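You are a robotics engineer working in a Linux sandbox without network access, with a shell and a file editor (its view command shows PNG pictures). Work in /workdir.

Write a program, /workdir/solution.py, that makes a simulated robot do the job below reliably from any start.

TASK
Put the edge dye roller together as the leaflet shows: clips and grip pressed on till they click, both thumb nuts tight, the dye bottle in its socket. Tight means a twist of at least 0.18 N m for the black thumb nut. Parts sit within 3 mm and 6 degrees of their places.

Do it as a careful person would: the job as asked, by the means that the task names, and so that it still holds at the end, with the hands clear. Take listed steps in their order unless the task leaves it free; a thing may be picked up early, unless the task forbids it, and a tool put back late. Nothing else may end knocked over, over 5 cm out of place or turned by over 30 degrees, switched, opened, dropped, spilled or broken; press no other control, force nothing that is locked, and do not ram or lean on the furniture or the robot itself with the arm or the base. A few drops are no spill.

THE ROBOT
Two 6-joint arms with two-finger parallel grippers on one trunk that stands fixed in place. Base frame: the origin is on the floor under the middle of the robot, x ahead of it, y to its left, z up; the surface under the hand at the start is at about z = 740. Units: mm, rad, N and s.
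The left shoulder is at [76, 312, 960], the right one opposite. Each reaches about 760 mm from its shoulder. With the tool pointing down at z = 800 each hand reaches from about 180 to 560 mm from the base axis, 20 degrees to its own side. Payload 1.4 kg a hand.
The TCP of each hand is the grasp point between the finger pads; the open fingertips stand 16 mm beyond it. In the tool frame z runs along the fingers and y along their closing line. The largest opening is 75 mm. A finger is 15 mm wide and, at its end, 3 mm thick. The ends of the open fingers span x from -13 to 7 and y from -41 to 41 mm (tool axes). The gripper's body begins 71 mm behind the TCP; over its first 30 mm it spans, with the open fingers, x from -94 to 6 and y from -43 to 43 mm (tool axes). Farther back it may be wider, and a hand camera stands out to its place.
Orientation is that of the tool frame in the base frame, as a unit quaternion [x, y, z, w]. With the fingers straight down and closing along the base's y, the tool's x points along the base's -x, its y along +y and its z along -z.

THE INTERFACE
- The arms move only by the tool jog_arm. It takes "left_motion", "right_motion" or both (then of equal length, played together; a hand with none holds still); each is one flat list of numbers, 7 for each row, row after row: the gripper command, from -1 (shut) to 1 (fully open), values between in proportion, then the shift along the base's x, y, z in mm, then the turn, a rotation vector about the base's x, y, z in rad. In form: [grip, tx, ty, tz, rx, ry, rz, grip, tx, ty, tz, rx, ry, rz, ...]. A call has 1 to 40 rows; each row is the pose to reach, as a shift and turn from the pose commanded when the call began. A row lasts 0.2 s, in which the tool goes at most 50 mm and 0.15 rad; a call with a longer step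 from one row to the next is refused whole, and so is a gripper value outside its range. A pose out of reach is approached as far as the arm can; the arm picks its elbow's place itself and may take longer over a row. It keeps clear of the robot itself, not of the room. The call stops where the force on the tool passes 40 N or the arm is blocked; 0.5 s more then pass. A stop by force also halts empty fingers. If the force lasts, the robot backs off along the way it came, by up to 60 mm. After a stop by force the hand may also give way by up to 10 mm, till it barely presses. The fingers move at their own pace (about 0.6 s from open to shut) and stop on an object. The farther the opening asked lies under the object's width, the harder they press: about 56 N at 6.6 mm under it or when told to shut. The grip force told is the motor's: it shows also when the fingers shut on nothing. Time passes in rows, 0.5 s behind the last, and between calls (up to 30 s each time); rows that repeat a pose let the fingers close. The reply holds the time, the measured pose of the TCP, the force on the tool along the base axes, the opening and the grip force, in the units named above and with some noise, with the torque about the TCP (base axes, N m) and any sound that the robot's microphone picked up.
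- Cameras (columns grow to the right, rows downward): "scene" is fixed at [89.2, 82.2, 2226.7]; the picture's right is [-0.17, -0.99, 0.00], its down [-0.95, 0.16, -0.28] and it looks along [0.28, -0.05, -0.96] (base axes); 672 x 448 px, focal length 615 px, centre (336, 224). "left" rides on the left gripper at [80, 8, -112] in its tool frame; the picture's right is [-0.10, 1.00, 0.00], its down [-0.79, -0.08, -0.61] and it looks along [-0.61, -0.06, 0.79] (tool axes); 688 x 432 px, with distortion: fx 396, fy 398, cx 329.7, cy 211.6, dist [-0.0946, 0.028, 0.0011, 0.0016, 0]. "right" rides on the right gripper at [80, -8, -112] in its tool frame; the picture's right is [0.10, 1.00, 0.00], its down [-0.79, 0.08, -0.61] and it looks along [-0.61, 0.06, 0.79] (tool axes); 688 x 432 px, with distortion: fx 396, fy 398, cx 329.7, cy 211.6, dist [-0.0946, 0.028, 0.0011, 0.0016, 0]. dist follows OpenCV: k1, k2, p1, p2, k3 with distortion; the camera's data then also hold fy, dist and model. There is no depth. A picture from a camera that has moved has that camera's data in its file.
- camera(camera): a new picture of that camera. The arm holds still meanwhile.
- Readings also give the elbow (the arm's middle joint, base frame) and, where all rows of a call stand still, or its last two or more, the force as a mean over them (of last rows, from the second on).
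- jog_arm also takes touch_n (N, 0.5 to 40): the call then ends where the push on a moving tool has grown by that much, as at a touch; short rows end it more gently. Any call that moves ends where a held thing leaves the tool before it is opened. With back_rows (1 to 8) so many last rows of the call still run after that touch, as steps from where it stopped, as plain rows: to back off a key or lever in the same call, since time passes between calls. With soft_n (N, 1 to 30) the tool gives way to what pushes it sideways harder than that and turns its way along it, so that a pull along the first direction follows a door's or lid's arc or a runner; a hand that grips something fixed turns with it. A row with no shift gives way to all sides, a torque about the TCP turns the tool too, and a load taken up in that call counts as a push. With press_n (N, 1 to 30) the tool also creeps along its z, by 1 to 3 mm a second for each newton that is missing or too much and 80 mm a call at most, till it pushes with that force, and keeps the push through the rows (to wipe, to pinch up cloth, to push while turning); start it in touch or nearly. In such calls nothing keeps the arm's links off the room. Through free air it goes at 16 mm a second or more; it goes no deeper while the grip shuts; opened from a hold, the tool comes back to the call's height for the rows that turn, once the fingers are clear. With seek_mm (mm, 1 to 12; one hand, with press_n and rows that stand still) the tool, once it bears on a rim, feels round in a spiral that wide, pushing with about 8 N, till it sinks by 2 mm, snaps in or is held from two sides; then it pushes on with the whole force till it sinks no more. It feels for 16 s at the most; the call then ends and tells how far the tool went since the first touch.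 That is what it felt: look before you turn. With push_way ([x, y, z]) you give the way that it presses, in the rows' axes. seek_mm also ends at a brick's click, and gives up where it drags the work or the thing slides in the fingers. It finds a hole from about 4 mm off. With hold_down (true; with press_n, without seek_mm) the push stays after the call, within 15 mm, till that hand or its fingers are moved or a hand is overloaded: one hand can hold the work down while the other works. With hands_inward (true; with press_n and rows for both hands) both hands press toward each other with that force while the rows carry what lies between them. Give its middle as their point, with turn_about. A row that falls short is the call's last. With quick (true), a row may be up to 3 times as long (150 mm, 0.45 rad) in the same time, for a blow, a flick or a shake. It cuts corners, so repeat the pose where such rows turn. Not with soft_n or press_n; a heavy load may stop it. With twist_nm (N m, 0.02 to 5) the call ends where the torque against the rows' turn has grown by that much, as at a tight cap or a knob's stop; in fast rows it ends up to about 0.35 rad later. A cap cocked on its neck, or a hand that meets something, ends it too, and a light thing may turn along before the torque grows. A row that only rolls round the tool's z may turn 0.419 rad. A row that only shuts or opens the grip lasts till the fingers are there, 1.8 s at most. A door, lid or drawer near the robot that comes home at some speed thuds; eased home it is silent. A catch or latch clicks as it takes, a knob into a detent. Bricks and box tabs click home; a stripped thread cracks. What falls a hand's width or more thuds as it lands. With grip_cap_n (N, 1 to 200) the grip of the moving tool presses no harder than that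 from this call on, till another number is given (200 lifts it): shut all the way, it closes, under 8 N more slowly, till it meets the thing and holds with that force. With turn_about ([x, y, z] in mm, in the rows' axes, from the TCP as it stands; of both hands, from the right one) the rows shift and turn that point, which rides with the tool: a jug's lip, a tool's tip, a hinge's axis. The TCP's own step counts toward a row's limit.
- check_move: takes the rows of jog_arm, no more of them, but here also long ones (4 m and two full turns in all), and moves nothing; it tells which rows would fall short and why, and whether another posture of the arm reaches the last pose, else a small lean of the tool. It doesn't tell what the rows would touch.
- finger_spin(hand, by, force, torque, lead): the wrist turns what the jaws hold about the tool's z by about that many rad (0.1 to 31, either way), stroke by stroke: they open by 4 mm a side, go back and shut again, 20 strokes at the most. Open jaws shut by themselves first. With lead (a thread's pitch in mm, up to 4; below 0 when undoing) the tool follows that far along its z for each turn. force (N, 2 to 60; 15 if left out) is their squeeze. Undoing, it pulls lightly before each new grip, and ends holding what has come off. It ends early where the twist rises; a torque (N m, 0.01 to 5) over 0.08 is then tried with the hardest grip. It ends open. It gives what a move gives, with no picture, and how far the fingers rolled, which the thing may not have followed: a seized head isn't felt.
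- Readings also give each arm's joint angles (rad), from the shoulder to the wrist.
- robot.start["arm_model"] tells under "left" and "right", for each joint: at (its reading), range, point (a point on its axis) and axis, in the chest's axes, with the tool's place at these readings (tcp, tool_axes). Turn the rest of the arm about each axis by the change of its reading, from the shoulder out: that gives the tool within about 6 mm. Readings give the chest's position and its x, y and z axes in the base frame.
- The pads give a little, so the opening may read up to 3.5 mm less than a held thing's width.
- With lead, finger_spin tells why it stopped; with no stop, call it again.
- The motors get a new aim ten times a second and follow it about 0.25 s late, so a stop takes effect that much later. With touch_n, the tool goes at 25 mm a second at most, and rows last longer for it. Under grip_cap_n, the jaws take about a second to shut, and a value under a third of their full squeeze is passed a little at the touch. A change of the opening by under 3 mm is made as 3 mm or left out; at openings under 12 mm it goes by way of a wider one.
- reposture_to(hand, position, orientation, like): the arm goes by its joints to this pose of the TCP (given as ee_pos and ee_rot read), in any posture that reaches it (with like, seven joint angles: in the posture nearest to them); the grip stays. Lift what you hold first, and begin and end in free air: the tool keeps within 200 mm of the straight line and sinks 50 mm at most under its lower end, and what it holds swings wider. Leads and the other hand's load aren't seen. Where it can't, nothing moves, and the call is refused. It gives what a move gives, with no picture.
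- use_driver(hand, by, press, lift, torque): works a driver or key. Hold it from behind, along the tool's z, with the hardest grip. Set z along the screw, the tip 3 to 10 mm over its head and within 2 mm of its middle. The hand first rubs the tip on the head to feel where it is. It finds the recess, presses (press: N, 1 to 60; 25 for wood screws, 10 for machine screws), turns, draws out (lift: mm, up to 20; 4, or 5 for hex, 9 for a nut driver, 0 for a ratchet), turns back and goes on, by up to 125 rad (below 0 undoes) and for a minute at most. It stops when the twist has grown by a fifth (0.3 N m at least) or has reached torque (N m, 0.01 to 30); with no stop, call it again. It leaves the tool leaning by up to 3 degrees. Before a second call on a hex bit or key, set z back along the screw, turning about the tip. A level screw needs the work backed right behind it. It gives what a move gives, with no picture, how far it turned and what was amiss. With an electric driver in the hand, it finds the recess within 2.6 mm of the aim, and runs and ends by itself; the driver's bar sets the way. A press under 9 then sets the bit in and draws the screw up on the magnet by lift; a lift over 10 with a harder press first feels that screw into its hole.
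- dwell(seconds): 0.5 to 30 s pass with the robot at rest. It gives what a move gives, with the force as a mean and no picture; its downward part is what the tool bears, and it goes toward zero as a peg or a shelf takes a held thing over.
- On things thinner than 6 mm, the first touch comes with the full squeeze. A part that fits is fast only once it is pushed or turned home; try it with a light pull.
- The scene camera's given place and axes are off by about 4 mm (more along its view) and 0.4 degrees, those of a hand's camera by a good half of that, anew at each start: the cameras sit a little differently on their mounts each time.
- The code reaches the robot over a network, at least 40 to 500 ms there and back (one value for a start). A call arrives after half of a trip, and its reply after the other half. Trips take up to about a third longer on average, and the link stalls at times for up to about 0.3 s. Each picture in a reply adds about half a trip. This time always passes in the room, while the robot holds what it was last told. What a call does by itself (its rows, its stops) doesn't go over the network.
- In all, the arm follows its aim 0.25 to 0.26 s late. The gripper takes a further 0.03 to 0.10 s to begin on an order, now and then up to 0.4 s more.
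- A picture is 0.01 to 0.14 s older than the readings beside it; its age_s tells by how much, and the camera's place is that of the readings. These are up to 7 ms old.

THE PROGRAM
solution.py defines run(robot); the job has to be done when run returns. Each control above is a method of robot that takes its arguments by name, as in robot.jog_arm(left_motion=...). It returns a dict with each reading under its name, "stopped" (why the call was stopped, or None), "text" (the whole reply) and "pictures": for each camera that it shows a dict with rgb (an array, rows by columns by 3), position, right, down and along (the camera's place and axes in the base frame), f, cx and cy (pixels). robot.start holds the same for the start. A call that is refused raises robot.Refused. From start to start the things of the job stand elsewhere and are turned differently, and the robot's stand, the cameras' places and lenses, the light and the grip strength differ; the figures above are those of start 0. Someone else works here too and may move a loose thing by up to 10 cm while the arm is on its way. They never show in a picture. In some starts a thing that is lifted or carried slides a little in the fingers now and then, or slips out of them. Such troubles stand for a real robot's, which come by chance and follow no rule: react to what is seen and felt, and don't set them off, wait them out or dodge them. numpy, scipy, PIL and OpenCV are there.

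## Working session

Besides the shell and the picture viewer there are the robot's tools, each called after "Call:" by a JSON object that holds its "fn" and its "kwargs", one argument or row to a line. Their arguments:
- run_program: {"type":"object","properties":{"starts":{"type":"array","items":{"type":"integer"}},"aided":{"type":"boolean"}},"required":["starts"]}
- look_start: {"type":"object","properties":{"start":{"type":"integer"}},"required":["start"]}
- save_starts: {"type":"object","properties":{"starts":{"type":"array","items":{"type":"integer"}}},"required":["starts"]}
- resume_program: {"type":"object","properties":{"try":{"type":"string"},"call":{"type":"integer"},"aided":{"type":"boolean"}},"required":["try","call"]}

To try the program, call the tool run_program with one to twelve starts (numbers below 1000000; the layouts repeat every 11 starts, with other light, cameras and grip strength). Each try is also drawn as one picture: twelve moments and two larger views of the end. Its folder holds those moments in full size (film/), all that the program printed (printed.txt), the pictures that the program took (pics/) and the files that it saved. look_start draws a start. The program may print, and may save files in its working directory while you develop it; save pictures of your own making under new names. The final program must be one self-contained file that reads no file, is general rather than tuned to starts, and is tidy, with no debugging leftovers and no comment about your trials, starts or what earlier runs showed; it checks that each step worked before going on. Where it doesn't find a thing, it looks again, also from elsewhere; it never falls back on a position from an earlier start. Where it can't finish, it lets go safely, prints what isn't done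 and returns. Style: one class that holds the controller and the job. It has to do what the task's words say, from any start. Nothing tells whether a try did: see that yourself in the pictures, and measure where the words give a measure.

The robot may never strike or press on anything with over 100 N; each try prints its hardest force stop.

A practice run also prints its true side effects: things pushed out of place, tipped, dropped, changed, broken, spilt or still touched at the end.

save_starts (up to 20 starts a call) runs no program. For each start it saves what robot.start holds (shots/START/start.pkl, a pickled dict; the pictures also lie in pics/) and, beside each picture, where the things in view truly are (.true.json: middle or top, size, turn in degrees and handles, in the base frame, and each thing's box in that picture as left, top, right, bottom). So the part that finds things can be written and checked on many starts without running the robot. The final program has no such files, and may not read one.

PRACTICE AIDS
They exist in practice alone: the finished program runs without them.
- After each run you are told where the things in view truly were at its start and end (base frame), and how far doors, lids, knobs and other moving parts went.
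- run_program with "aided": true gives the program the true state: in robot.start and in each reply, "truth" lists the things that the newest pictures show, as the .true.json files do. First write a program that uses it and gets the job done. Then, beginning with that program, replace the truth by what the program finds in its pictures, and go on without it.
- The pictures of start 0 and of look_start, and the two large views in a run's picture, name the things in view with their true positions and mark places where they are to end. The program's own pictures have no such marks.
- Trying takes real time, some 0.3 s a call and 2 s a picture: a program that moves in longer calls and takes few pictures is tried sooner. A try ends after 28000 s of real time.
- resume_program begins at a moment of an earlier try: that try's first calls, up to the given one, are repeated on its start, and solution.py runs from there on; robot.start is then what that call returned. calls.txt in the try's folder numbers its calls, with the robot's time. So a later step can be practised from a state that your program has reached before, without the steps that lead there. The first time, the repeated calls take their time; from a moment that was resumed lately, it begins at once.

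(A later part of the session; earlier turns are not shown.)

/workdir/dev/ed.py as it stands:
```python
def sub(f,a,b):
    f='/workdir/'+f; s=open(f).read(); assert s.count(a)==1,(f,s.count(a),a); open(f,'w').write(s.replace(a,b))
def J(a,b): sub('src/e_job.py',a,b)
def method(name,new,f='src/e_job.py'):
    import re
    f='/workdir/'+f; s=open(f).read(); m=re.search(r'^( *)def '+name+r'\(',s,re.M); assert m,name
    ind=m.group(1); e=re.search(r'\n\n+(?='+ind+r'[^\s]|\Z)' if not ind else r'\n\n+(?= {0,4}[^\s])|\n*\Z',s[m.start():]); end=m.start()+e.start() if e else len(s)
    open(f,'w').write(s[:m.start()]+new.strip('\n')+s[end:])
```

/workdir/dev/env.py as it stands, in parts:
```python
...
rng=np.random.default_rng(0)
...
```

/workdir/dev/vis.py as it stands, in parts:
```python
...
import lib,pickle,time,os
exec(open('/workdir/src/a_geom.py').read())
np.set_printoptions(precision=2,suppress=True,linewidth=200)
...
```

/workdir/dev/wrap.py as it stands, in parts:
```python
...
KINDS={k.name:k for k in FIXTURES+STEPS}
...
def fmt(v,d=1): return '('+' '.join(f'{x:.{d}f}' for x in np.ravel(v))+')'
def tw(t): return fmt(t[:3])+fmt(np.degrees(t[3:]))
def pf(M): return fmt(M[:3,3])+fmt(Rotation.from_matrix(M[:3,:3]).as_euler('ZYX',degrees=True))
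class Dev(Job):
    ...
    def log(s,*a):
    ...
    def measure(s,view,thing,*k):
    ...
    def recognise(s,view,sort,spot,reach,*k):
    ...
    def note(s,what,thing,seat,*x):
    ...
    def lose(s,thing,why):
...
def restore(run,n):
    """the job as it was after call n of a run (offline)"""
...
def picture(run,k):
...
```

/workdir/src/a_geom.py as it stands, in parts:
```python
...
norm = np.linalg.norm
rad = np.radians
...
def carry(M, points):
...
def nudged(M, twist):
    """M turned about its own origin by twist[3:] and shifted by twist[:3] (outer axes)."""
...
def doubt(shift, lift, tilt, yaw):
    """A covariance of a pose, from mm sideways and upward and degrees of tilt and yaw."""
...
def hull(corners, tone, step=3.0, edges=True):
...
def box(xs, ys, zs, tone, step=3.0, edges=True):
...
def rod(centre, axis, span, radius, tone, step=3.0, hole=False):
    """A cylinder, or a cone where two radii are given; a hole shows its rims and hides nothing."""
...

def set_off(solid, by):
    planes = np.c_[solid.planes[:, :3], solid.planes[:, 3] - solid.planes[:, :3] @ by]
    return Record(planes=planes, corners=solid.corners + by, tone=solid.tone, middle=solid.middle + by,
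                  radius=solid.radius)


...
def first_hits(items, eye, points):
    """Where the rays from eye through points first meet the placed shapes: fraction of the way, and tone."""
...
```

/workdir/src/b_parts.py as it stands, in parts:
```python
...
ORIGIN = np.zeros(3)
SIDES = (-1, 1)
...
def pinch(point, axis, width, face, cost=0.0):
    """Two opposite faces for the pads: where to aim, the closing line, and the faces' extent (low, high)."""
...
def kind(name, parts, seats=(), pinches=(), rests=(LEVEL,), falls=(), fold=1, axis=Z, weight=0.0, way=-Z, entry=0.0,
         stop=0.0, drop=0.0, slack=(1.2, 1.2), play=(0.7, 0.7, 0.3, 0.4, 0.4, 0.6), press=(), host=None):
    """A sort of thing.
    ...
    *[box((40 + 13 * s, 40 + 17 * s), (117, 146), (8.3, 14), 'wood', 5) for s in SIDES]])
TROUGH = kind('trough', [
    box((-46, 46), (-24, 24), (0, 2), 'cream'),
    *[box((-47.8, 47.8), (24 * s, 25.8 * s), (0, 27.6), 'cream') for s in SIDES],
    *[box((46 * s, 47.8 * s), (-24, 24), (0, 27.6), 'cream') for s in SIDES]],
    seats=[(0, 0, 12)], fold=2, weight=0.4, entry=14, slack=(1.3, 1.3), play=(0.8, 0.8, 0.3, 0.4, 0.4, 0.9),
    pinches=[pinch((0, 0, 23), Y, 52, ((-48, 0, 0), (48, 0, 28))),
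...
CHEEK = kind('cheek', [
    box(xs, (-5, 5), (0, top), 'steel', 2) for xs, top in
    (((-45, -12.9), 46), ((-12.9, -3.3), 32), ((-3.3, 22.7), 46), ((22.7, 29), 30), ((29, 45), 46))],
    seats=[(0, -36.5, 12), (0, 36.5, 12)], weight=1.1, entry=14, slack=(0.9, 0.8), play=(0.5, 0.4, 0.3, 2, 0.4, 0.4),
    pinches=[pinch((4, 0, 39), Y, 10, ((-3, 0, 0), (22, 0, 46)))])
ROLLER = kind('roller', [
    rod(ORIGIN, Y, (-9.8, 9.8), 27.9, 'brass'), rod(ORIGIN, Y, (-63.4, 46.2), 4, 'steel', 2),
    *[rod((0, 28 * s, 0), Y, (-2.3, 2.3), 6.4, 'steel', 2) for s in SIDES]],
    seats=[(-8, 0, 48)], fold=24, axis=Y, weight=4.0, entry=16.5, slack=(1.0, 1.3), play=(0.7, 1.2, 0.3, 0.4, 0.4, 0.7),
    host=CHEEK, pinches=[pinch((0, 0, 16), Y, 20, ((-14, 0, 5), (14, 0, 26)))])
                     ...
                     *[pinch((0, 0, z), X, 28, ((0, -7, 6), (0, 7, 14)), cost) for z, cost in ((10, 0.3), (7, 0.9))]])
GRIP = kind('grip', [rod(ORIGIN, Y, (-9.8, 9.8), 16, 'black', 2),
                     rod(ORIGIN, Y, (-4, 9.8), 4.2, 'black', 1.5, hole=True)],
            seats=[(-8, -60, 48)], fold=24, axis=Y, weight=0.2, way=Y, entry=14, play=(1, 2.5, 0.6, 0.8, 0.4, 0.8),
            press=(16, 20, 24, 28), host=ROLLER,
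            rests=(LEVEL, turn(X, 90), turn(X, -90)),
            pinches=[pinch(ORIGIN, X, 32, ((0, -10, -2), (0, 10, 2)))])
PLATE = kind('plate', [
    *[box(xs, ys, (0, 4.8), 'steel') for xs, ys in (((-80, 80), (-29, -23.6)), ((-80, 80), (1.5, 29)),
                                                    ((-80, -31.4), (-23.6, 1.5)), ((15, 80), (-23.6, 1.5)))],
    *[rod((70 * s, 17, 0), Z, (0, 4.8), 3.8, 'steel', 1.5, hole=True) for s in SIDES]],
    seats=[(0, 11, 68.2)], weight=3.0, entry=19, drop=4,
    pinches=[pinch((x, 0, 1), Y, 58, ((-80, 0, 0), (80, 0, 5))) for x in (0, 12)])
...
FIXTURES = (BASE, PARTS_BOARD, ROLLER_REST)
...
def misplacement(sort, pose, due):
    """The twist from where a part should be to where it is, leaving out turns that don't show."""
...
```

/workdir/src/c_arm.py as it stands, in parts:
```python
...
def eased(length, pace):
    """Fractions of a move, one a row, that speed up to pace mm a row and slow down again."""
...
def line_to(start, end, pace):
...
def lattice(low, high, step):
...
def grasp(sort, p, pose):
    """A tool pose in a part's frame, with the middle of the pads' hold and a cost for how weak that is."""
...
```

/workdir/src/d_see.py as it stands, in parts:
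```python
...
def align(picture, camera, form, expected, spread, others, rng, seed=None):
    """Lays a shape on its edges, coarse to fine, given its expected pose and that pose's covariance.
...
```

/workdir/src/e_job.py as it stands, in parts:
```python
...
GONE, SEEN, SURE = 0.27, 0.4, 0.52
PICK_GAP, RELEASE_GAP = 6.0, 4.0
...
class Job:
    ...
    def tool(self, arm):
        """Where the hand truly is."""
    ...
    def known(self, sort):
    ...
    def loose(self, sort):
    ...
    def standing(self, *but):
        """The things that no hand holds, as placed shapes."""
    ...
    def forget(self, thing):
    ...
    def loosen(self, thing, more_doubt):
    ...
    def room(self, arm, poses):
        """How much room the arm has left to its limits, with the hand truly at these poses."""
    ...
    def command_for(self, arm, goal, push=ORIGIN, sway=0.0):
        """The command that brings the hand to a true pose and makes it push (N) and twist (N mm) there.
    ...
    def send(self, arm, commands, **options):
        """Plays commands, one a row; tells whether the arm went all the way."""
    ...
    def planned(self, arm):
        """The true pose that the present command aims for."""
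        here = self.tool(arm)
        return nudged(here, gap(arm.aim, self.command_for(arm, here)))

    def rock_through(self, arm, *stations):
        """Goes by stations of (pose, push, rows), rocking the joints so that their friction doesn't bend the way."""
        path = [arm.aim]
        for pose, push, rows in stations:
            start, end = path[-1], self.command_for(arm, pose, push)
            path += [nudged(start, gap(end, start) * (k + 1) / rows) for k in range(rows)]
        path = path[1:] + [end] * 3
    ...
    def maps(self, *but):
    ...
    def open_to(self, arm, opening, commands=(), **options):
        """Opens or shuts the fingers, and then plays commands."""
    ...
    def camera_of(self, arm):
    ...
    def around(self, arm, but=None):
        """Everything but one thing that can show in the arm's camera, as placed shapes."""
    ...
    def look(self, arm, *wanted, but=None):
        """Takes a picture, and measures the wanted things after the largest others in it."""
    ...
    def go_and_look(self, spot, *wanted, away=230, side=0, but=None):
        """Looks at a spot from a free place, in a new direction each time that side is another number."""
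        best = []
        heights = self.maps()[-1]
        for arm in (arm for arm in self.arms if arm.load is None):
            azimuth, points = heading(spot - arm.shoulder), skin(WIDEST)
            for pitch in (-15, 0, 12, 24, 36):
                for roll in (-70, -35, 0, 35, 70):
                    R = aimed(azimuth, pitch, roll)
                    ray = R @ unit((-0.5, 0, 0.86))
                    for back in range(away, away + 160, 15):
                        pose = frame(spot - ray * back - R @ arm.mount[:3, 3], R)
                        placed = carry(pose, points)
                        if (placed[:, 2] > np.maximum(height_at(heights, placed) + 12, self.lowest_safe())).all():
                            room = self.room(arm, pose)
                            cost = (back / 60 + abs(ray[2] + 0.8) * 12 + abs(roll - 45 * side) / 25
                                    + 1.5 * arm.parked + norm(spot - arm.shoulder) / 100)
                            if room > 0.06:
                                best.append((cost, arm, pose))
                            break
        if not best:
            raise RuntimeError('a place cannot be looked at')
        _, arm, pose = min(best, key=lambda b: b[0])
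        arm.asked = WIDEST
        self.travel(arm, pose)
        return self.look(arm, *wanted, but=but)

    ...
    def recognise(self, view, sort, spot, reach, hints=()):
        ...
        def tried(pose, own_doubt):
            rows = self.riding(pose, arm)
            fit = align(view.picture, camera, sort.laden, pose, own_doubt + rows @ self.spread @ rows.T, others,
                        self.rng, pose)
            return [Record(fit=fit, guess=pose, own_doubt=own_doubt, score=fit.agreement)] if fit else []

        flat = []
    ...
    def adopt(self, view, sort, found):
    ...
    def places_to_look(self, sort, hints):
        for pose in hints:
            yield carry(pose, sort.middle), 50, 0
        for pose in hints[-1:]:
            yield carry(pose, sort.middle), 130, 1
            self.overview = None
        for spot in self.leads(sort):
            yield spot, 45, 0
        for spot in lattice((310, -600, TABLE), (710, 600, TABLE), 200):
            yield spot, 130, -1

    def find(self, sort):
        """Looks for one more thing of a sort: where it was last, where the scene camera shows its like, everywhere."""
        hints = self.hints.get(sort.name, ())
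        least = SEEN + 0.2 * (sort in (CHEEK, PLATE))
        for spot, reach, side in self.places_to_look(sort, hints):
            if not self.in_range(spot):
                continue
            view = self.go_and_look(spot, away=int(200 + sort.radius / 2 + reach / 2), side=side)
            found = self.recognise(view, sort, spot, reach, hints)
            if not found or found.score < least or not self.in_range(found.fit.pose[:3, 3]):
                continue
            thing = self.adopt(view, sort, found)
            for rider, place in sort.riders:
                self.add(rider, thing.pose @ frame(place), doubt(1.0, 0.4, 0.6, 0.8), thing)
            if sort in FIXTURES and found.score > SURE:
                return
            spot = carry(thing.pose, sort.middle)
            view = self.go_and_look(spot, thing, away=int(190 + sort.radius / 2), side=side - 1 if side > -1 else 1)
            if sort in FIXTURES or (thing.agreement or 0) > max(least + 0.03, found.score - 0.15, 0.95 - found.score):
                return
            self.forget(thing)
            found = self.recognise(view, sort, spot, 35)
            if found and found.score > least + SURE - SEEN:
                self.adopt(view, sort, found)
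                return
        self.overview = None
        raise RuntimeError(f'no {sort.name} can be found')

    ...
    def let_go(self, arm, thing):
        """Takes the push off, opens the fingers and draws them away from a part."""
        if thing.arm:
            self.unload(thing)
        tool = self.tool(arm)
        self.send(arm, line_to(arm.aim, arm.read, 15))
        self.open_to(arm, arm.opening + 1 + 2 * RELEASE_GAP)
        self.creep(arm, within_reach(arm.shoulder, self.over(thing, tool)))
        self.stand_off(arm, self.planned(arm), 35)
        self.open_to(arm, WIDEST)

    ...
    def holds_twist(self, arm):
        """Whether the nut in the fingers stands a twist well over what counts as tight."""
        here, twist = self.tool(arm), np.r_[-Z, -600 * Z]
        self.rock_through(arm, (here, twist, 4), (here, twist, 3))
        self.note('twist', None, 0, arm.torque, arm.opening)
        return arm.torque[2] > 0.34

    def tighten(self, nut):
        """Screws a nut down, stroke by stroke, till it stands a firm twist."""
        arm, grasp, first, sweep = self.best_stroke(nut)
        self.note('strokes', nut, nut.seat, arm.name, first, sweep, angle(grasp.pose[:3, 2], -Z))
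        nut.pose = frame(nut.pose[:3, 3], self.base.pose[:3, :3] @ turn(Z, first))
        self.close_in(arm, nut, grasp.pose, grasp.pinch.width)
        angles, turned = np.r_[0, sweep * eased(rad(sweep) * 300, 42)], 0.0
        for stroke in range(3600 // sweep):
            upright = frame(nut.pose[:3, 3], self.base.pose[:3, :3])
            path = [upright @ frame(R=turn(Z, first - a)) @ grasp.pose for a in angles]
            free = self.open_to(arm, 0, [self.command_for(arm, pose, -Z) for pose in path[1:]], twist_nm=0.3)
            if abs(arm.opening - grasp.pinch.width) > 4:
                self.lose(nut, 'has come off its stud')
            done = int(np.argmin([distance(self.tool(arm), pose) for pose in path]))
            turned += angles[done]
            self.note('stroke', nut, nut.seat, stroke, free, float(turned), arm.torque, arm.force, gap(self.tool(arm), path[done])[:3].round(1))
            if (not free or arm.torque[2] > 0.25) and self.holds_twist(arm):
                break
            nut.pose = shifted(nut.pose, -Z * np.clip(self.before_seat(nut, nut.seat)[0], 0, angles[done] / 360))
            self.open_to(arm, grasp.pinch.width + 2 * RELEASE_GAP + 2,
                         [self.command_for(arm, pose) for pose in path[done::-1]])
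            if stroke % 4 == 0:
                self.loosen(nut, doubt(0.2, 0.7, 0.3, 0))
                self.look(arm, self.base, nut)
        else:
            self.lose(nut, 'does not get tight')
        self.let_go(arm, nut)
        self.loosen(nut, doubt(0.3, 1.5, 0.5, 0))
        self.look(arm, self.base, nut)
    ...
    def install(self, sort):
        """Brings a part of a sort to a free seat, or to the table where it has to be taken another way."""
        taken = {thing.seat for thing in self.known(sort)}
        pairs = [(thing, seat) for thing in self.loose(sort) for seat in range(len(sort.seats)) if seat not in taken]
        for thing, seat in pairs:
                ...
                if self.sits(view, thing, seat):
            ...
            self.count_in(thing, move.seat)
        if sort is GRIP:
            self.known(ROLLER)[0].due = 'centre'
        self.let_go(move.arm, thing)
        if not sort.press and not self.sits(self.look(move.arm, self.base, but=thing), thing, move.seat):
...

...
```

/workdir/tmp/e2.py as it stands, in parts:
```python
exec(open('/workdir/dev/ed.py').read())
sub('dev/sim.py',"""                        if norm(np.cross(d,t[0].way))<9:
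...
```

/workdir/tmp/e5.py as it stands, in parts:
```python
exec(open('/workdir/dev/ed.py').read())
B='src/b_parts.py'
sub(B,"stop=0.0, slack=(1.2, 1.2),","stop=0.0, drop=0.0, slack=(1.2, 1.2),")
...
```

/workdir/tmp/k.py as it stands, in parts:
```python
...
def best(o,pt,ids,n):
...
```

```bash
cd /workdir; cp -r src old/src_014; cat > tmp/e1.py <<'E'
exec(open('/workdir/dev/ed.py').read())
B='src/b_parts.py'
sub(B,'''TROUGH = kind('trough', [
    box((-46, 46), (-24, 24), (0, 2), 'cream'),
    *[box((-47.8, 47.8), (24 * s, 25.8 * s), (0, 27.6), 'cream') for s in SIDES],
    *[box((46 * s, 47.8 * s), (-24, 24), (0, 27.6), 'cream') for s in SIDES]],
''','''TROUGH = kind('trough', [
    rounded_rim(47.8, 25.8, 27.6, 4.3, 'cream'), box((-46, 46), (-24, 24), (0, 2), 'cream', edges=False),
    *[box((-44, 44), (24 * s, 25.8 * s), (0, 27.6), 'cream', edges=False) for s in SIDES],
    *[box((46 * s, 47.8 * s), (-22, 22), (0, 27.6), 'cream', edges=False) for s in SIDES]],
''')
sub(B,'''[rod(ORIGIN, Y, (-9.8, 9.8), 16, 'black', 2),
                     rod(ORIGIN, Y, (-4, 9.8), 4.2,''','''[rod(ORIGIN, Y, (-9.6, 9.6), 15.7, 'black', 2),
                     rod(ORIGIN, Y, (-4, 9.6), 4.2,''')
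sub('src/a_geom.py','''def set_off(solid, by):''','''def rounded_rim(half_length, half_width, height, radius, tone):
    """The outer edges of an open box with rounded corners; like a hole, it hides nothing."""
    solid = hull([((half_length - radius * (1 - np.cos(a))) * s, (half_width - radius * (1 - np.sin(a))) * t, z)
                  for s, t, z, a in product((-1, 1), (-1, 1), (0, height), np.linspace(0, np.pi / 2, 5))], tone)
    solid.hole = True
    return solid


def set_off(solid, by):''')
J('''        if sort is GRIP:
            self.known(ROLLER)[0].due = 'centre'
''','')
J('''        here, twist = self.tool(arm), np.r_[-Z, -600 * Z]
        self.rock_through(arm, (here, twist, 4), (here, twist, 3))
        self.note('twist', None, 0, arm.torque, arm.opening)
        return arm.torque[2] > 0.34
''','''        here = self.tool(arm)
        for torque in (750, 1000, 1250):
            twist = np.r_[-Z, -torque * Z]
            self.rock_through(arm, (here, twist, 3), (here, twist, 3))
            self.note('twist', None, 0, torque, arm.torque, arm.opening)
            if arm.torque[2] > 0.45:
                return True
        return False
''')
J('''            if (not free or arm.torque[2] > 0.25) and self.holds_twist(arm):
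                break
''','''            if (not free or arm.torque[2] > 0.25) and self.holds_twist(arm):
                self.open_to(arm, wide)
                break
''')
J('''            self.open_to(arm, grasp.pinch.width + 2 * RELEASE_GAP + 2,
                         [self.command_for(arm, pose) for pose in path[done::-1]])''','''            self.open_to(arm, wide, [self.command_for(arm, pose) for pose in path[done::-1]])''')
J('''        angles, turned = np.r_[0, sweep * eased(rad(sweep) * 300, 42)], 0.0
''','''        angles, turned = np.r_[0, sweep * eased(rad(sweep) * 300, 42)], 0.0
        wide = grasp.pinch.width + 2 * RELEASE_GAP + 2
''')
J('''        self.send(arm, line_to(arm.aim, arm.read, 15))
        self.open_to(arm, arm.opening + 1 + 2 * RELEASE_GAP)
''','''        if arm.asked == 0:
            self.send(arm, line_to(arm.aim, arm.read, 15))
            self.open_to(arm, arm.opening + 1 + 2 * RELEASE_GAP)
''')
# line of sight
J('''        best = []
        heights = self.maps()[-1]
''','''        best, heights, screens = [], self.maps()[-1], self.standing(but, *wanted)
        patch = spot + lattice((-12, -12, 0), (12, 12, 0), 12)
''')
J('''                            room = self.room(arm, pose)
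                            cost = (back / 60 + abs(ray[2] + 0.8) * 12 + abs(roll - 45 * side) / 25
                                    + 1.5 * arm.parked + norm(spot - arm.shoulder) / 100)
                            if room > 0.06:
                                best.append((cost, arm, pose))
                            break
''','''                            hidden = (first_hits(screens, spot - ray * back, patch)[0] < 1 - 20 / back).mean()
                            cost = (back / 60 + abs(ray[2] + 0.8) * 12 + abs(roll - 45 * side) / 25 + 8 * hidden
                                    + 1.5 * arm.parked + norm(spot - arm.shoulder) / 100)
                            if self.room(arm, pose) > 0.06:
                                best.append((cost, arm, pose))
                            break
''')
J('''            return [Record(fit=fit, guess=pose, own_doubt=own_doubt, score=fit.agreement)] if fit else []
''','''            if not fit or any(norm(carry(fit.pose, sort.middle) - carry(t.pose, sort.middle)) < 0.7 * sort.radius
                              for t in self.known(sort)):
                return []
            return [Record(fit=fit, guess=pose, own_doubt=own_doubt, score=fit.agreement)]
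''')
J('''            yield spot, 45, 0
''','''            yield spot, 45, (self.setbacks + 1) % 3 - 1
''')
J('''        least = SEEN + 0.2 * (sort in (CHEEK, PLATE))
''','''        least = SEEN + 0.1 * (sort in (CHEEK, PLATE))
''')
J('''            if sort in FIXTURES or (thing.agreement or 0) > max(least + 0.03, found.score - 0.15, 0.95 - found.score):
                return
            self.forget(thing)
            found = self.recognise(view, sort, spot, 35)
            if found and found.score > least + SURE - SEEN:
                self.adopt(view, sort, found)
                return
''','''            if sort in FIXTURES or (thing.agreement or 0) > max(least + 0.03, found.score - 0.15, 0.95 - found.score):
                return
            self.forget(thing)
            found = self.recognise(view, sort, spot, 35)
            if found and found.score > (SEEN if norm(misplacement(sort, found.fit.pose, thing.pose)[:3]) < 5
                                        else SURE + 2 * (least - SEEN)):
                self.adopt(view, sort, found)
                return
''')
E
python3 tmp/e1.py && cat dev/env.py && cat > tmp/t12.py <<'E'
"""agreement of true vs absent things in recorded pictures"""
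exec(open('/workdir/dev/wrap.py').read())
from collections import defaultdict
import re
T=defaultdict(list); N=defaultdict(list); t0=time.time()
for st in map(int,sys.argv[1:]):
    run=f'014_start{st}'; L=open(f'/workdir/runs/{run}/log.txt').read()
    for m in list(re.finditer(r'\] PICK (\w+).*?pic(\d+) ',L,re.S))[:18]:
        name,k0=m.group(1),int(m.group(2))
        for k in [i for i in range(k0,k0+5) if os.path.exists(f'/workdir/runs/{run}/st/p{i}.pkl')][:2]:
            p,h=picture(run,k); j=restore(run,k); arm=j.arms[h=='right']; p=dict(p,levels=p['rgb']*np.median(arm.gains,axis=0).astype('f'))
            c=[t for t in j.loose(KINDS[name])]
            if not c: continue
            t=min(c,key=lambda t:norm(t.pose[:3,3]-j.tool(arm)[:3,3]))
            if t.arm or norm(carry(t.pose,t.sort.middle)-j.tool(arm)[:3,3])>140: continue
            sp=doubt(2,1,1,2); fit=align(p,j.camera_of(arm),t.sort.form,t.pose,sp,j.around(arm,t),rng)
            T[name,k>k0].append(round(fit.agreement,2) if fit else -1)
            for a in rng.uniform(0,6.28,2):
                pose=nudged(t.pose,np.r_[rng.uniform(25,60)*np.array([np.cos(a),np.sin(a),0]),0,0,rng.normal()*.3])
                fit=align(p,j.camera_of(arm),t.sort.form,pose,sp,j.around(arm,t),rng)
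                if fit: N[name,k>k0].append(round(fit.agreement,2))
for k in sorted(T): print(k,'true',' '.join(f'{x:.2f}'[1:] for x in sorted(T[k])[:7]),'med',np.median(T[k]),'| null',' '.join(f'{x:.2f}'[1:] for x in sorted(N[k])[-7:]),len(N[k]))
print(time.time()-t0)
E
timeout 550 python3 tmp/t12.py 0 1 3 4 5 6 7 8 9 10
```

```text
import sys,os; sys.path.insert(0,'/workdir/dev'); os.environ['OPENBLAS_NUM_THREADS']='1'
import lib,pickle,time,json,glob
for _f in sorted(glob.glob('/workdir/src/*.py')): exec(compile(open(_f).read(),_f,'exec'))
np.set_printoptions(precision=2,suppress=True,linewidth=200)
rng=np.random.default_rng(0)
def draw(p,cam,items,scene,sc=2,col=(255,0,255),im=None):
    if im is None: im=cv2.resize(p['rgb'],None,fx=sc,fy=sc,interpolation=cv2.INTER_CUBIC)
    for f,M in items:
        for q in outline(p,cam,f,M,scene).pixels: cv2.circle(im,tuple(((q+.5)*sc*16-8).round().astype(int)),11,col,-1,cv2.LINE_AA,4)
    return im
def show(ims,out='/workdir/tmp/a.png',cols=2,flip=False):
    ims=[(i[::-1,::-1] if flip else i) for i in ims]
    H=max(i.shape[0] for i in ims);W=max(i.shape[1] for i in ims)
    ims=[np.pad(i,((0,H-i.shape[0]),(0,W-i.shape[1]),(0,0))) for i in ims]
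    while len(ims)%cols: ims.append(ims[0]*0)
    cv2.imwrite(out,np.vstack([np.hstack(ims[i:i+cols]) for i in range(0,len(ims),cols)])[:,:,::-1])
NAMES={'dye trough':TROUGH,'small dye bottle':BOTTLE,'bearing cheek':CHEEK,'black wiper bar':WIPER,'brass roller':ROLLER,'steel work plate':PLATE,'blue guide fence':FENCE,'red bearing clip':CLIP,'black turning grip':GRIP,'black thumb nut':NUT,'roller parts board':PARTS_BOARD,'roller rest':ROLLER_REST}
('bottle', False) true .53 .53 .54 .56 med 0.535 | null .03 .03 .03 .04 .05 .06 .14 8
('bottle', True) true .49 .52 .56 .57 med 0.54 | null .04 .09 .10 .12 .12 .13 .14 8
('cheek', False) true .69 .74 .77 .77 .78 .78 .81 med 0.81 | null .28 .31 .31 .32 .41 .45 .47 42
('cheek', True) true .66 .69 .69 .70 .71 .71 .73 med 0.73 | null .24 .25 .27 .31 .35 .38 .75 42
('clip', False) true .47 .60 .61 .63 .64 .64 .65 med 0.695 | null .05 .05 .06 .06 .07 .07 .11 56
('clip', True) true .36 .41 .43 .45 .52 .53 .53 med 0.625 | null .07 .07 .08 .09 .10 .13 .14 53
('fence', False) true .51 .73 .74 .76 .81 med 0.74 | null .03 .03 .05 .05 .05 .06 .09 10
('fence', True) true .51 .61 .61 .65 .78 med 0.61 | null .03 .05 .05 .07 .08 .10 .51 10
('grip', False) true .51 .51 .54 .56 .58 .59 .61 med 0.58 | null .04 .04 .04 .06 .07 .07 .07 18
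('grip', True) true .48 .49 .51 .52 .55 .63 .64 med 0.5900000000000001 | null .04 .05 .08 .09 .09 .11 .17 20
('nut', False) true .62 .64 .66 .68 .69 .70 .72 med 0.69 | null .04 .05 .07 .07 .12 .13 .14 17
('nut', True) true .49 .64 .64 .65 .65 .66 .68 med 0.65 | null .06 .08 .09 .09 .12 .16 .18 16
('plate', False) true .79 .86 .86 .88 med 0.86 | null .10 .11 .14 .16 .22 .41 .54 8
('plate', True) true .79 .79 .80 .80 med 0.795 | null .10 .11 .13 .14 .17 .17 .20 8
('roller', False) true .56 .58 .59 .59 .60 .64 .65 med 0.6 | null .20 .21 .21 .22 .24 .30 .40 18
('roller', True) true .60 .61 .63 .64 .64 .65 .65 med 0.64 | null .17 .18 .18 .20 .21 .21 .30 18
('trough', False) true .56 .58 .67 .68 .69 .70 .71 med 0.72 | null .18 .21 .23 .25 .26 .31 .44 28
('trough', True) true .50 .54 .58 .58 .60 .62 .62 med 0.635 | null .15 .15 .16 .17 .21 .23 .28 28
('wiper', False) true .64 .67 .69 .69 .71 .72 .72 med 0.71 | null .11 .12 .13 .13 .15 .15 .18 17
('wiper', True) true .63 .66 .67 .68 .68 .69 .69 med 0.68 | null .13 .13 .14 .15 .15 .17 .24 18
17.563325881958008
```

```bash
cd /workdir; grep -A6 '^\[492 ' runs/014_start0/log.txt | cut -c1-200; RAW=2 timeout 100 python3 dev/ov.py 014_start0 494 497 && echo ok
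```

```text
[492 974s] released fence 0 (0.6 0.3 0.4)(-0.7 0.1 0.3) 0.69 0.66 [0.4 0.4 0.2]
       fence:0.70(0.3 0.3 0.2)0.5
[492 974s] == fit the nut
[492 974s] PICK nut (351.0 -234.5 740.3)(-0.0 0.1 0.0) right seat 0 cost 1.4 w 27 skew (0 0 0) z (-0.00 0.00 -1.00) x (-0.50 -0.87 0.00) -> z (0.00 0.00 -1.00) x (0.71 -0.71 0.00)
       pic494 r roller :0.48(0.8 -0.4 -2.0)0.2 base:0.62(0.5 -0.1 -0.0)0.1 plate:- nut:0.66(-1.0 -1.2 1.1)0.5
       pic497 r roller :0.56(0.4 -2.1 -0.1)0.1 base:- trough:- nut:0.18(0.0 0.0 0.0)0.0
[497 983s] LOST nut is not where it was
[497 983s] MISHAP the nut is not where it was
[498 986s] == find the nut
       pic500 r roller :0.69(-0.1 -1.7 1.1)0.1 base:0.76(0.5 -0.1 0.2)0.1 plate:-
ok
```

View /workdir/tmp/a.png

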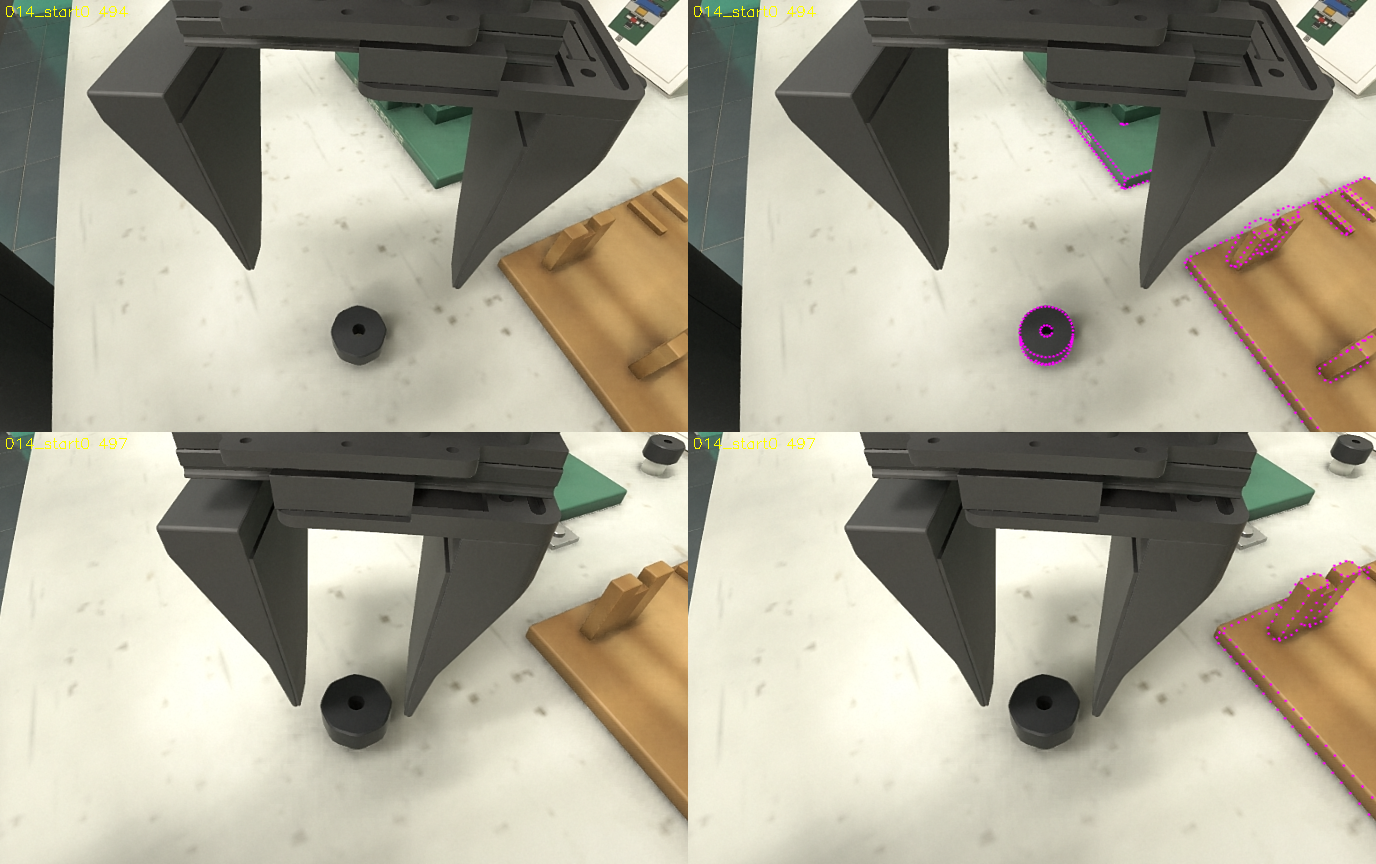

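```bash
cd /workdir; cat > tmp/e2.py <<'E'
exec(open('/workdir/dev/ed.py').read())
method('expect','''
    def expect(self, arm, thing, least):
        """Measures a standing part, searching wider if need be; gives it up if it isn't there."""
        view = self.look(arm, thing)
        if (thing.agreement or 0) < SEEN:
            self.loosen(thing, doubt(4, 1.5, 1.5, 4))
            if (self.measure(view, thing) or 0) < least:
                self.lose(thing, 'is not where it was')
''')
E
python3 tmp/e2.py; cat > tmp/t13.py <<'E'
exec(open('/workdir/dev/wrap.py').read())
run='014_start0'; j=restore(run,496); p,h=picture(run,497); arm=j.arms[h=='right']
j.robot=Record(camera=lambda camera:{'pictures':{camera:p}})
t=min(j.loose(NUT),key=lambda t:norm(t.pose[:3,3]-j.tool(arm)[:3,3])); a=inv(j.tool(arm))@t.pose
j.expect(arm,t,GONE); print(t.agreement,tw(gap(inv(j.tool(arm))@t.pose,a)))
run='014_start2'; j=restore(run,27); j.robot=None
def tr(arm,pose): print(arm.name,pf(pose),fmt(( pose@arm.mount)[:3,3])); raise KeyError
j.travel=tr
for side in (0,1,-1):
    t0=time.time()
    try: j.go_and_look(np.array([670,-16,748.]),away=230,side=side)
    except KeyError: print(time.time()-t0)
E
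timeout 100 python3 tmp/t13.py; cat dev/sim.py; (timeout 400 python3 dev/sim.py 2 > tmp/s2.txt 2>&1; tail -5 tmp/s2.txt)
```

```text
0.6865283282408977 (-0.8 0.1 -0.5)(-0.4 -1.2 0.1)
left (579.3 -25.6 833.0)(-133.8 11.6 -145.7) (464.1 -47.6 903.6)
0.11650681495666504
left (579.3 -25.6 833.0)(-133.8 11.6 -145.7) (464.1 -47.6 903.6)
0.08656716346740723
left (609.7 75.0 835.1)(79.0 11.6 145.7) (571.7 181.2 912.5)
0.09346294403076172
"""offline kinematic mock with a crude renderer; usage: sim.py START [method]"""
exec(open('/workdir/dev/wrap.py').read())
BASES={10:(482.5,199),1:(483,-199),8:(533,-50),6:(534,50),0:(533,-50),2:(533,0),3:(533,-50),4:(533,-50),5:(533,-50),7:(583,50),9:(533,50)}
def layout(st):
    f=f'/workdir/dev/layout{st}.pkl'
    if os.path.exists(f): return [[KINDS[n],M] for n,M in pickle.load(open(f,'rb'))]
    T=json.load(open(f'/workdir/shots/{st}/pics/000_scene.true.json'))['things']; W=[[BASE,frame((*BASES[st],740))]]
    for x in T:
        s=NAMES[x['name']]; R=turn(Z,x['yaw']+90)
        if s is WIPER or s is PLATE:
            b=PARTS_BOARD if s is WIPER else ROLLER_REST; q=[p for r,p in b.riders if r is s][0]
            M=frame(np.r_[(x['centre']-R@np.array(q,float))[:2],740],R); W.append([b,M]); W+=[[r,M@frame(p)] for r,p in b.riders]
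        if s in LOOSE:
            if x['tilt']>60: R=R@turn(X,90 if x['tilt']<130 else 180)
            W.append([s,resting(s,R,np.r_[x['centre'][:2],x['foot_top_z'][0]])])
    return W
RAYS={}
def render(p,cam,items):
    h,w=p['rgb'].shape[:2]; key=(p['f'],p['cx'])
    if key not in RAYS:
        r=sight(p,np.eye(4),np.stack(np.meshgrid(np.arange(w),np.arange(h)),-1).reshape(-1,2)).reshape(h,w,3); RAYS[key]=r.astype('f')
    rays=RAYS[key]; im=np.tile(np.float32(TONES['table']),(h,w,1)); zb=np.full((h,w),1e9,'f'); eye=cam[:3,3]
    for form,M in items:
        for so in form.solids:
            C=carry(M,so.corners); px,d=project(p,cam,C)
            if d.min()<4: continue
            lo=np.clip(px.min(0)-8,0,(w,h)).astype(int); hi=np.clip(px.max(0)+9,0,(w,h)).astype(int)
            if (hi-lo).min()<1: continue
            sl=np.s_[lo[1]:hi[1],lo[0]:hi[0]]; L=inv(M)@cam; n=(so.planes[:,:3]@L[:3,:3]).astype('f')
            slope=rays[sl]@n.T+1e-9; t=-(so.planes[:,:3]@L[:3,3]+so.planes[:,3]).astype('f')/slope
            ent=np.where(slope<0,t,0); k=ent.argmax(-1); e=ent.max(-1); hit=(e<np.where(slope>0,t,1e9).min(-1))&(e<zb[sl])&(e>0)
            tone=np.nan_to_num(np.array(TONES[so.tone],float),nan=150); sh=0.75+0.3*(so.planes[:,:3]@M[:3,:3].T)@unit((0.5,0.3,0.8))
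            zb[sl][hit]=e[hit]; im[sl][hit]=sh[k[hit],None]*tone
    return np.clip(cv2.GaussianBlur(im,(0,0),0.8)+rng.normal(size=im.shape)*1.5,0,255).astype(np.uint8)
class Sim:
    class Refused(Exception): pass
    def __init__(s,st):
        s.start=pickle.load(open(f'/workdir/shots/{st}/start.pkl','rb')); s.W=layout(st%11); s.st={k:v for k,v in s.start.items() if k!='pictures'}; s.st['text']=''
        s.cmd={h:lib.pose(s.st,h) for h in('left','right')}; s.mount={h:inv(s.cmd[h])@given_camera(s.start['pictures'][h]) for h in s.cmd}
        s.at=dict(s.cmd); s.held={h:None for h in s.cmd}; s.w={h:75. for h in s.cmd}; s.n=0; s.turns={}
        s.start=dict(s.start,pictures={h:s.camera(h)['pictures'][h] for h in('left','right','scene')})
    def camera(s,camera):
        p=dict(s.start['pictures'][camera]); items=[(k.form,M) for k,M in s.W]
        if camera=='scene': cam=given_camera(p)
        else:
            cam=s.at[camera]@s.mount[camera]; p.update(position=cam[:3,3],right=cam[:3,0],down=cam[:3,1],along=cam[:3,2]); items+=hand_items(s.at[camera],s.w[camera])[1:]
        p['rgb']=render(p,cam,items); s.n+=1; s.st['clock']+=.3
        return {'pictures':{camera:p},'text':'','stopped':None}
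    def seated(s,t): return any(norm((s.W[0][1]@q-t[1])[:3,3])<2 for q in t[0].seats)
    def jog_arm(s,left_motion=None,right_motion=None,**k):
        s.n+=1; s.st=dict(s.st,text='',stopped=None,heard=None)
        for h,m in(('left',left_motion),('right',right_motion)):
            if m is None: continue
            m=np.array(m).reshape(-1,7); assert 0<len(m)<=40 and abs(m[:,0]).max()<=1; M0=prev=s.cmd[h]; s.st['clock']+=len(m)*.2+.8
            for r in m:
                F=nudged(M0,r[1:]); g=gap(F,prev); assert norm(g[:3])<50 and norm(g[3:])<.15,'step'
                if inverse(lib.SH[h],F)[1]<-.03: print('unreachable row',s.n,h,F[:3,3])
                prev=F; ask=(r[0]+1)*37.5
                if s.held[h] and ask>s.w[h]+1: s.held[h]=None
                if not s.held[h]:
                    if ask<s.w[h]-1:
                        for t in s.W:
                            for q in t[0].pinches:
                                for S in t[0].spins:
                                    L=inv(F)@t[1]@S
                                    if not s.held[h] and abs((L[:3,:3]@q.axis)[1])>.98 and norm(carry(L,q.point)-(0,0,9))<10 and ask<q.width<s.w[h]+1: s.held[h]=(t,inv(F)@t[1]); s.w[h]=q.width-1
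                    if not s.held[h]: s.w[h]=ask
                else:
                    t=s.held[h][0]; Jq=jacobian(lib.SH[h],inverse(lib.SH[h],F)[0]); F=nudged(F,-Jq@(Jq[2]*t[0].weight/1000/STIFFNESS)); M=F@s.held[h][1]
                    for seat in t[0].seats:
                        d=(inv(s.W[0][1]@seat)@M)[:3,3]; over=d@t[0].way
                        if t[0] is NUT and norm(d)<40:
                            s.turns[id(t)]=s.turns.get(id(t),0)+('twist_nm' in k)*abs(g[5])/6.283; over+=max(0,6-2*s.turns[id(t)]); s.st[h+'_ft_torque']=[0,0,.6*(s.turns[id(t)]>3)]
                        was=(inv(s.W[0][1]@seat)@t[1])[:3,3]
                        if norm(np.cross(was,t[0].way))<4 and norm(was)<25:
                            if over>0: F=shifted(F,-t[0].way*over)
                            side=d-t[0].way*(d@t[0].way)
                            if was@t[0].way>-t[0].entry: F=shifted(F,np.clip(side,-.8,.8)-side); F=frame(F[:3,3],F[:3,:3]) if over<3 or t[0] is NUT else shifted(t[1]@inv(s.held[h][1]),0)
                            if over>8 and t[0].press: s.st['heard']='snap'
                    F=shifted(F,Z*max(0,740-lowest(t[0].form,F@s.held[h][1]))); t[1]=F@s.held[h][1]
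            s.cmd[h]=prev; s.at[h]=F; s.st[h+'_ee_pos']=list(F[:3,3]); s.st[h+'_ee_rot']=list(Rotation.from_matrix(F[:3,:3]).as_quat()); s.st[h+'_gripper_width']=s.w[h]
        return s.st
if __name__=='__main__':
    st=int(sys.argv[1]); d=f'/workdir/runs/sim{st}'; os.system(f'rm -rf {d}'); os.makedirs(d); os.chdir(d); sim=Sim(st); sim.n=0
    j=Dev(sim)
    j.go(j.work,int(sys.argv[2]) if len(sys.argv)>2 else 550)
```

```bash
cd /workdir; grep -E '==|MISHAP|END|Error|twist' runs/sim2/log.txt | cut -c1-100 | awk '{printf "%s | ", $0} END{print ""}' | cut -c1-2500; cat solution.py
```

```text
[0 0s] == find the base | [5 14s] == find the parts board | [7 17s] == find the roller rest | [10 25s] == find the bottle | [15 35s] == find the trough | [19 42s] == find the nut | [23 50s] == find the nut | [27 55s] == find the clip | [31 64s] == find the clip | [36 81s] == take the clip off the base | [56 114s] == find the clip | [61 130s] == fit the trough | [90 187s] == fit the cheek | [116 233s] == fit the cheek | [142 280s] == fit the roller | [170 339s] == fit the wiper | [197 392s] == fit the clip | [227 457s] == fit the clip | [247 493s] == find the clip | [252 508s] == fit the clip | [280 560s] == fit the grip | [308 619s] == fit the plate | [334 668s] == fit the fence | [360 716s] == fit the nut | [389 779s] == tighten the nut | [410 863s] twist 750 [0.  0.  0.6] 26 | [415 870s] == fit the nut | [442 919s] == tighten the nut | [478 1030s] twist 750 [0.  0.  0.6] 26 | [483 1037s] == fit the bottle | [503 1076s] == find the bottle | [507 1082s] == fit the bottle | [534 1138s] END cpu 69 | 
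exec(open('/workdir/dev/wrap.py').read())
def run(robot):
    j=Dev(robot); j.go(j.work,3300)
```

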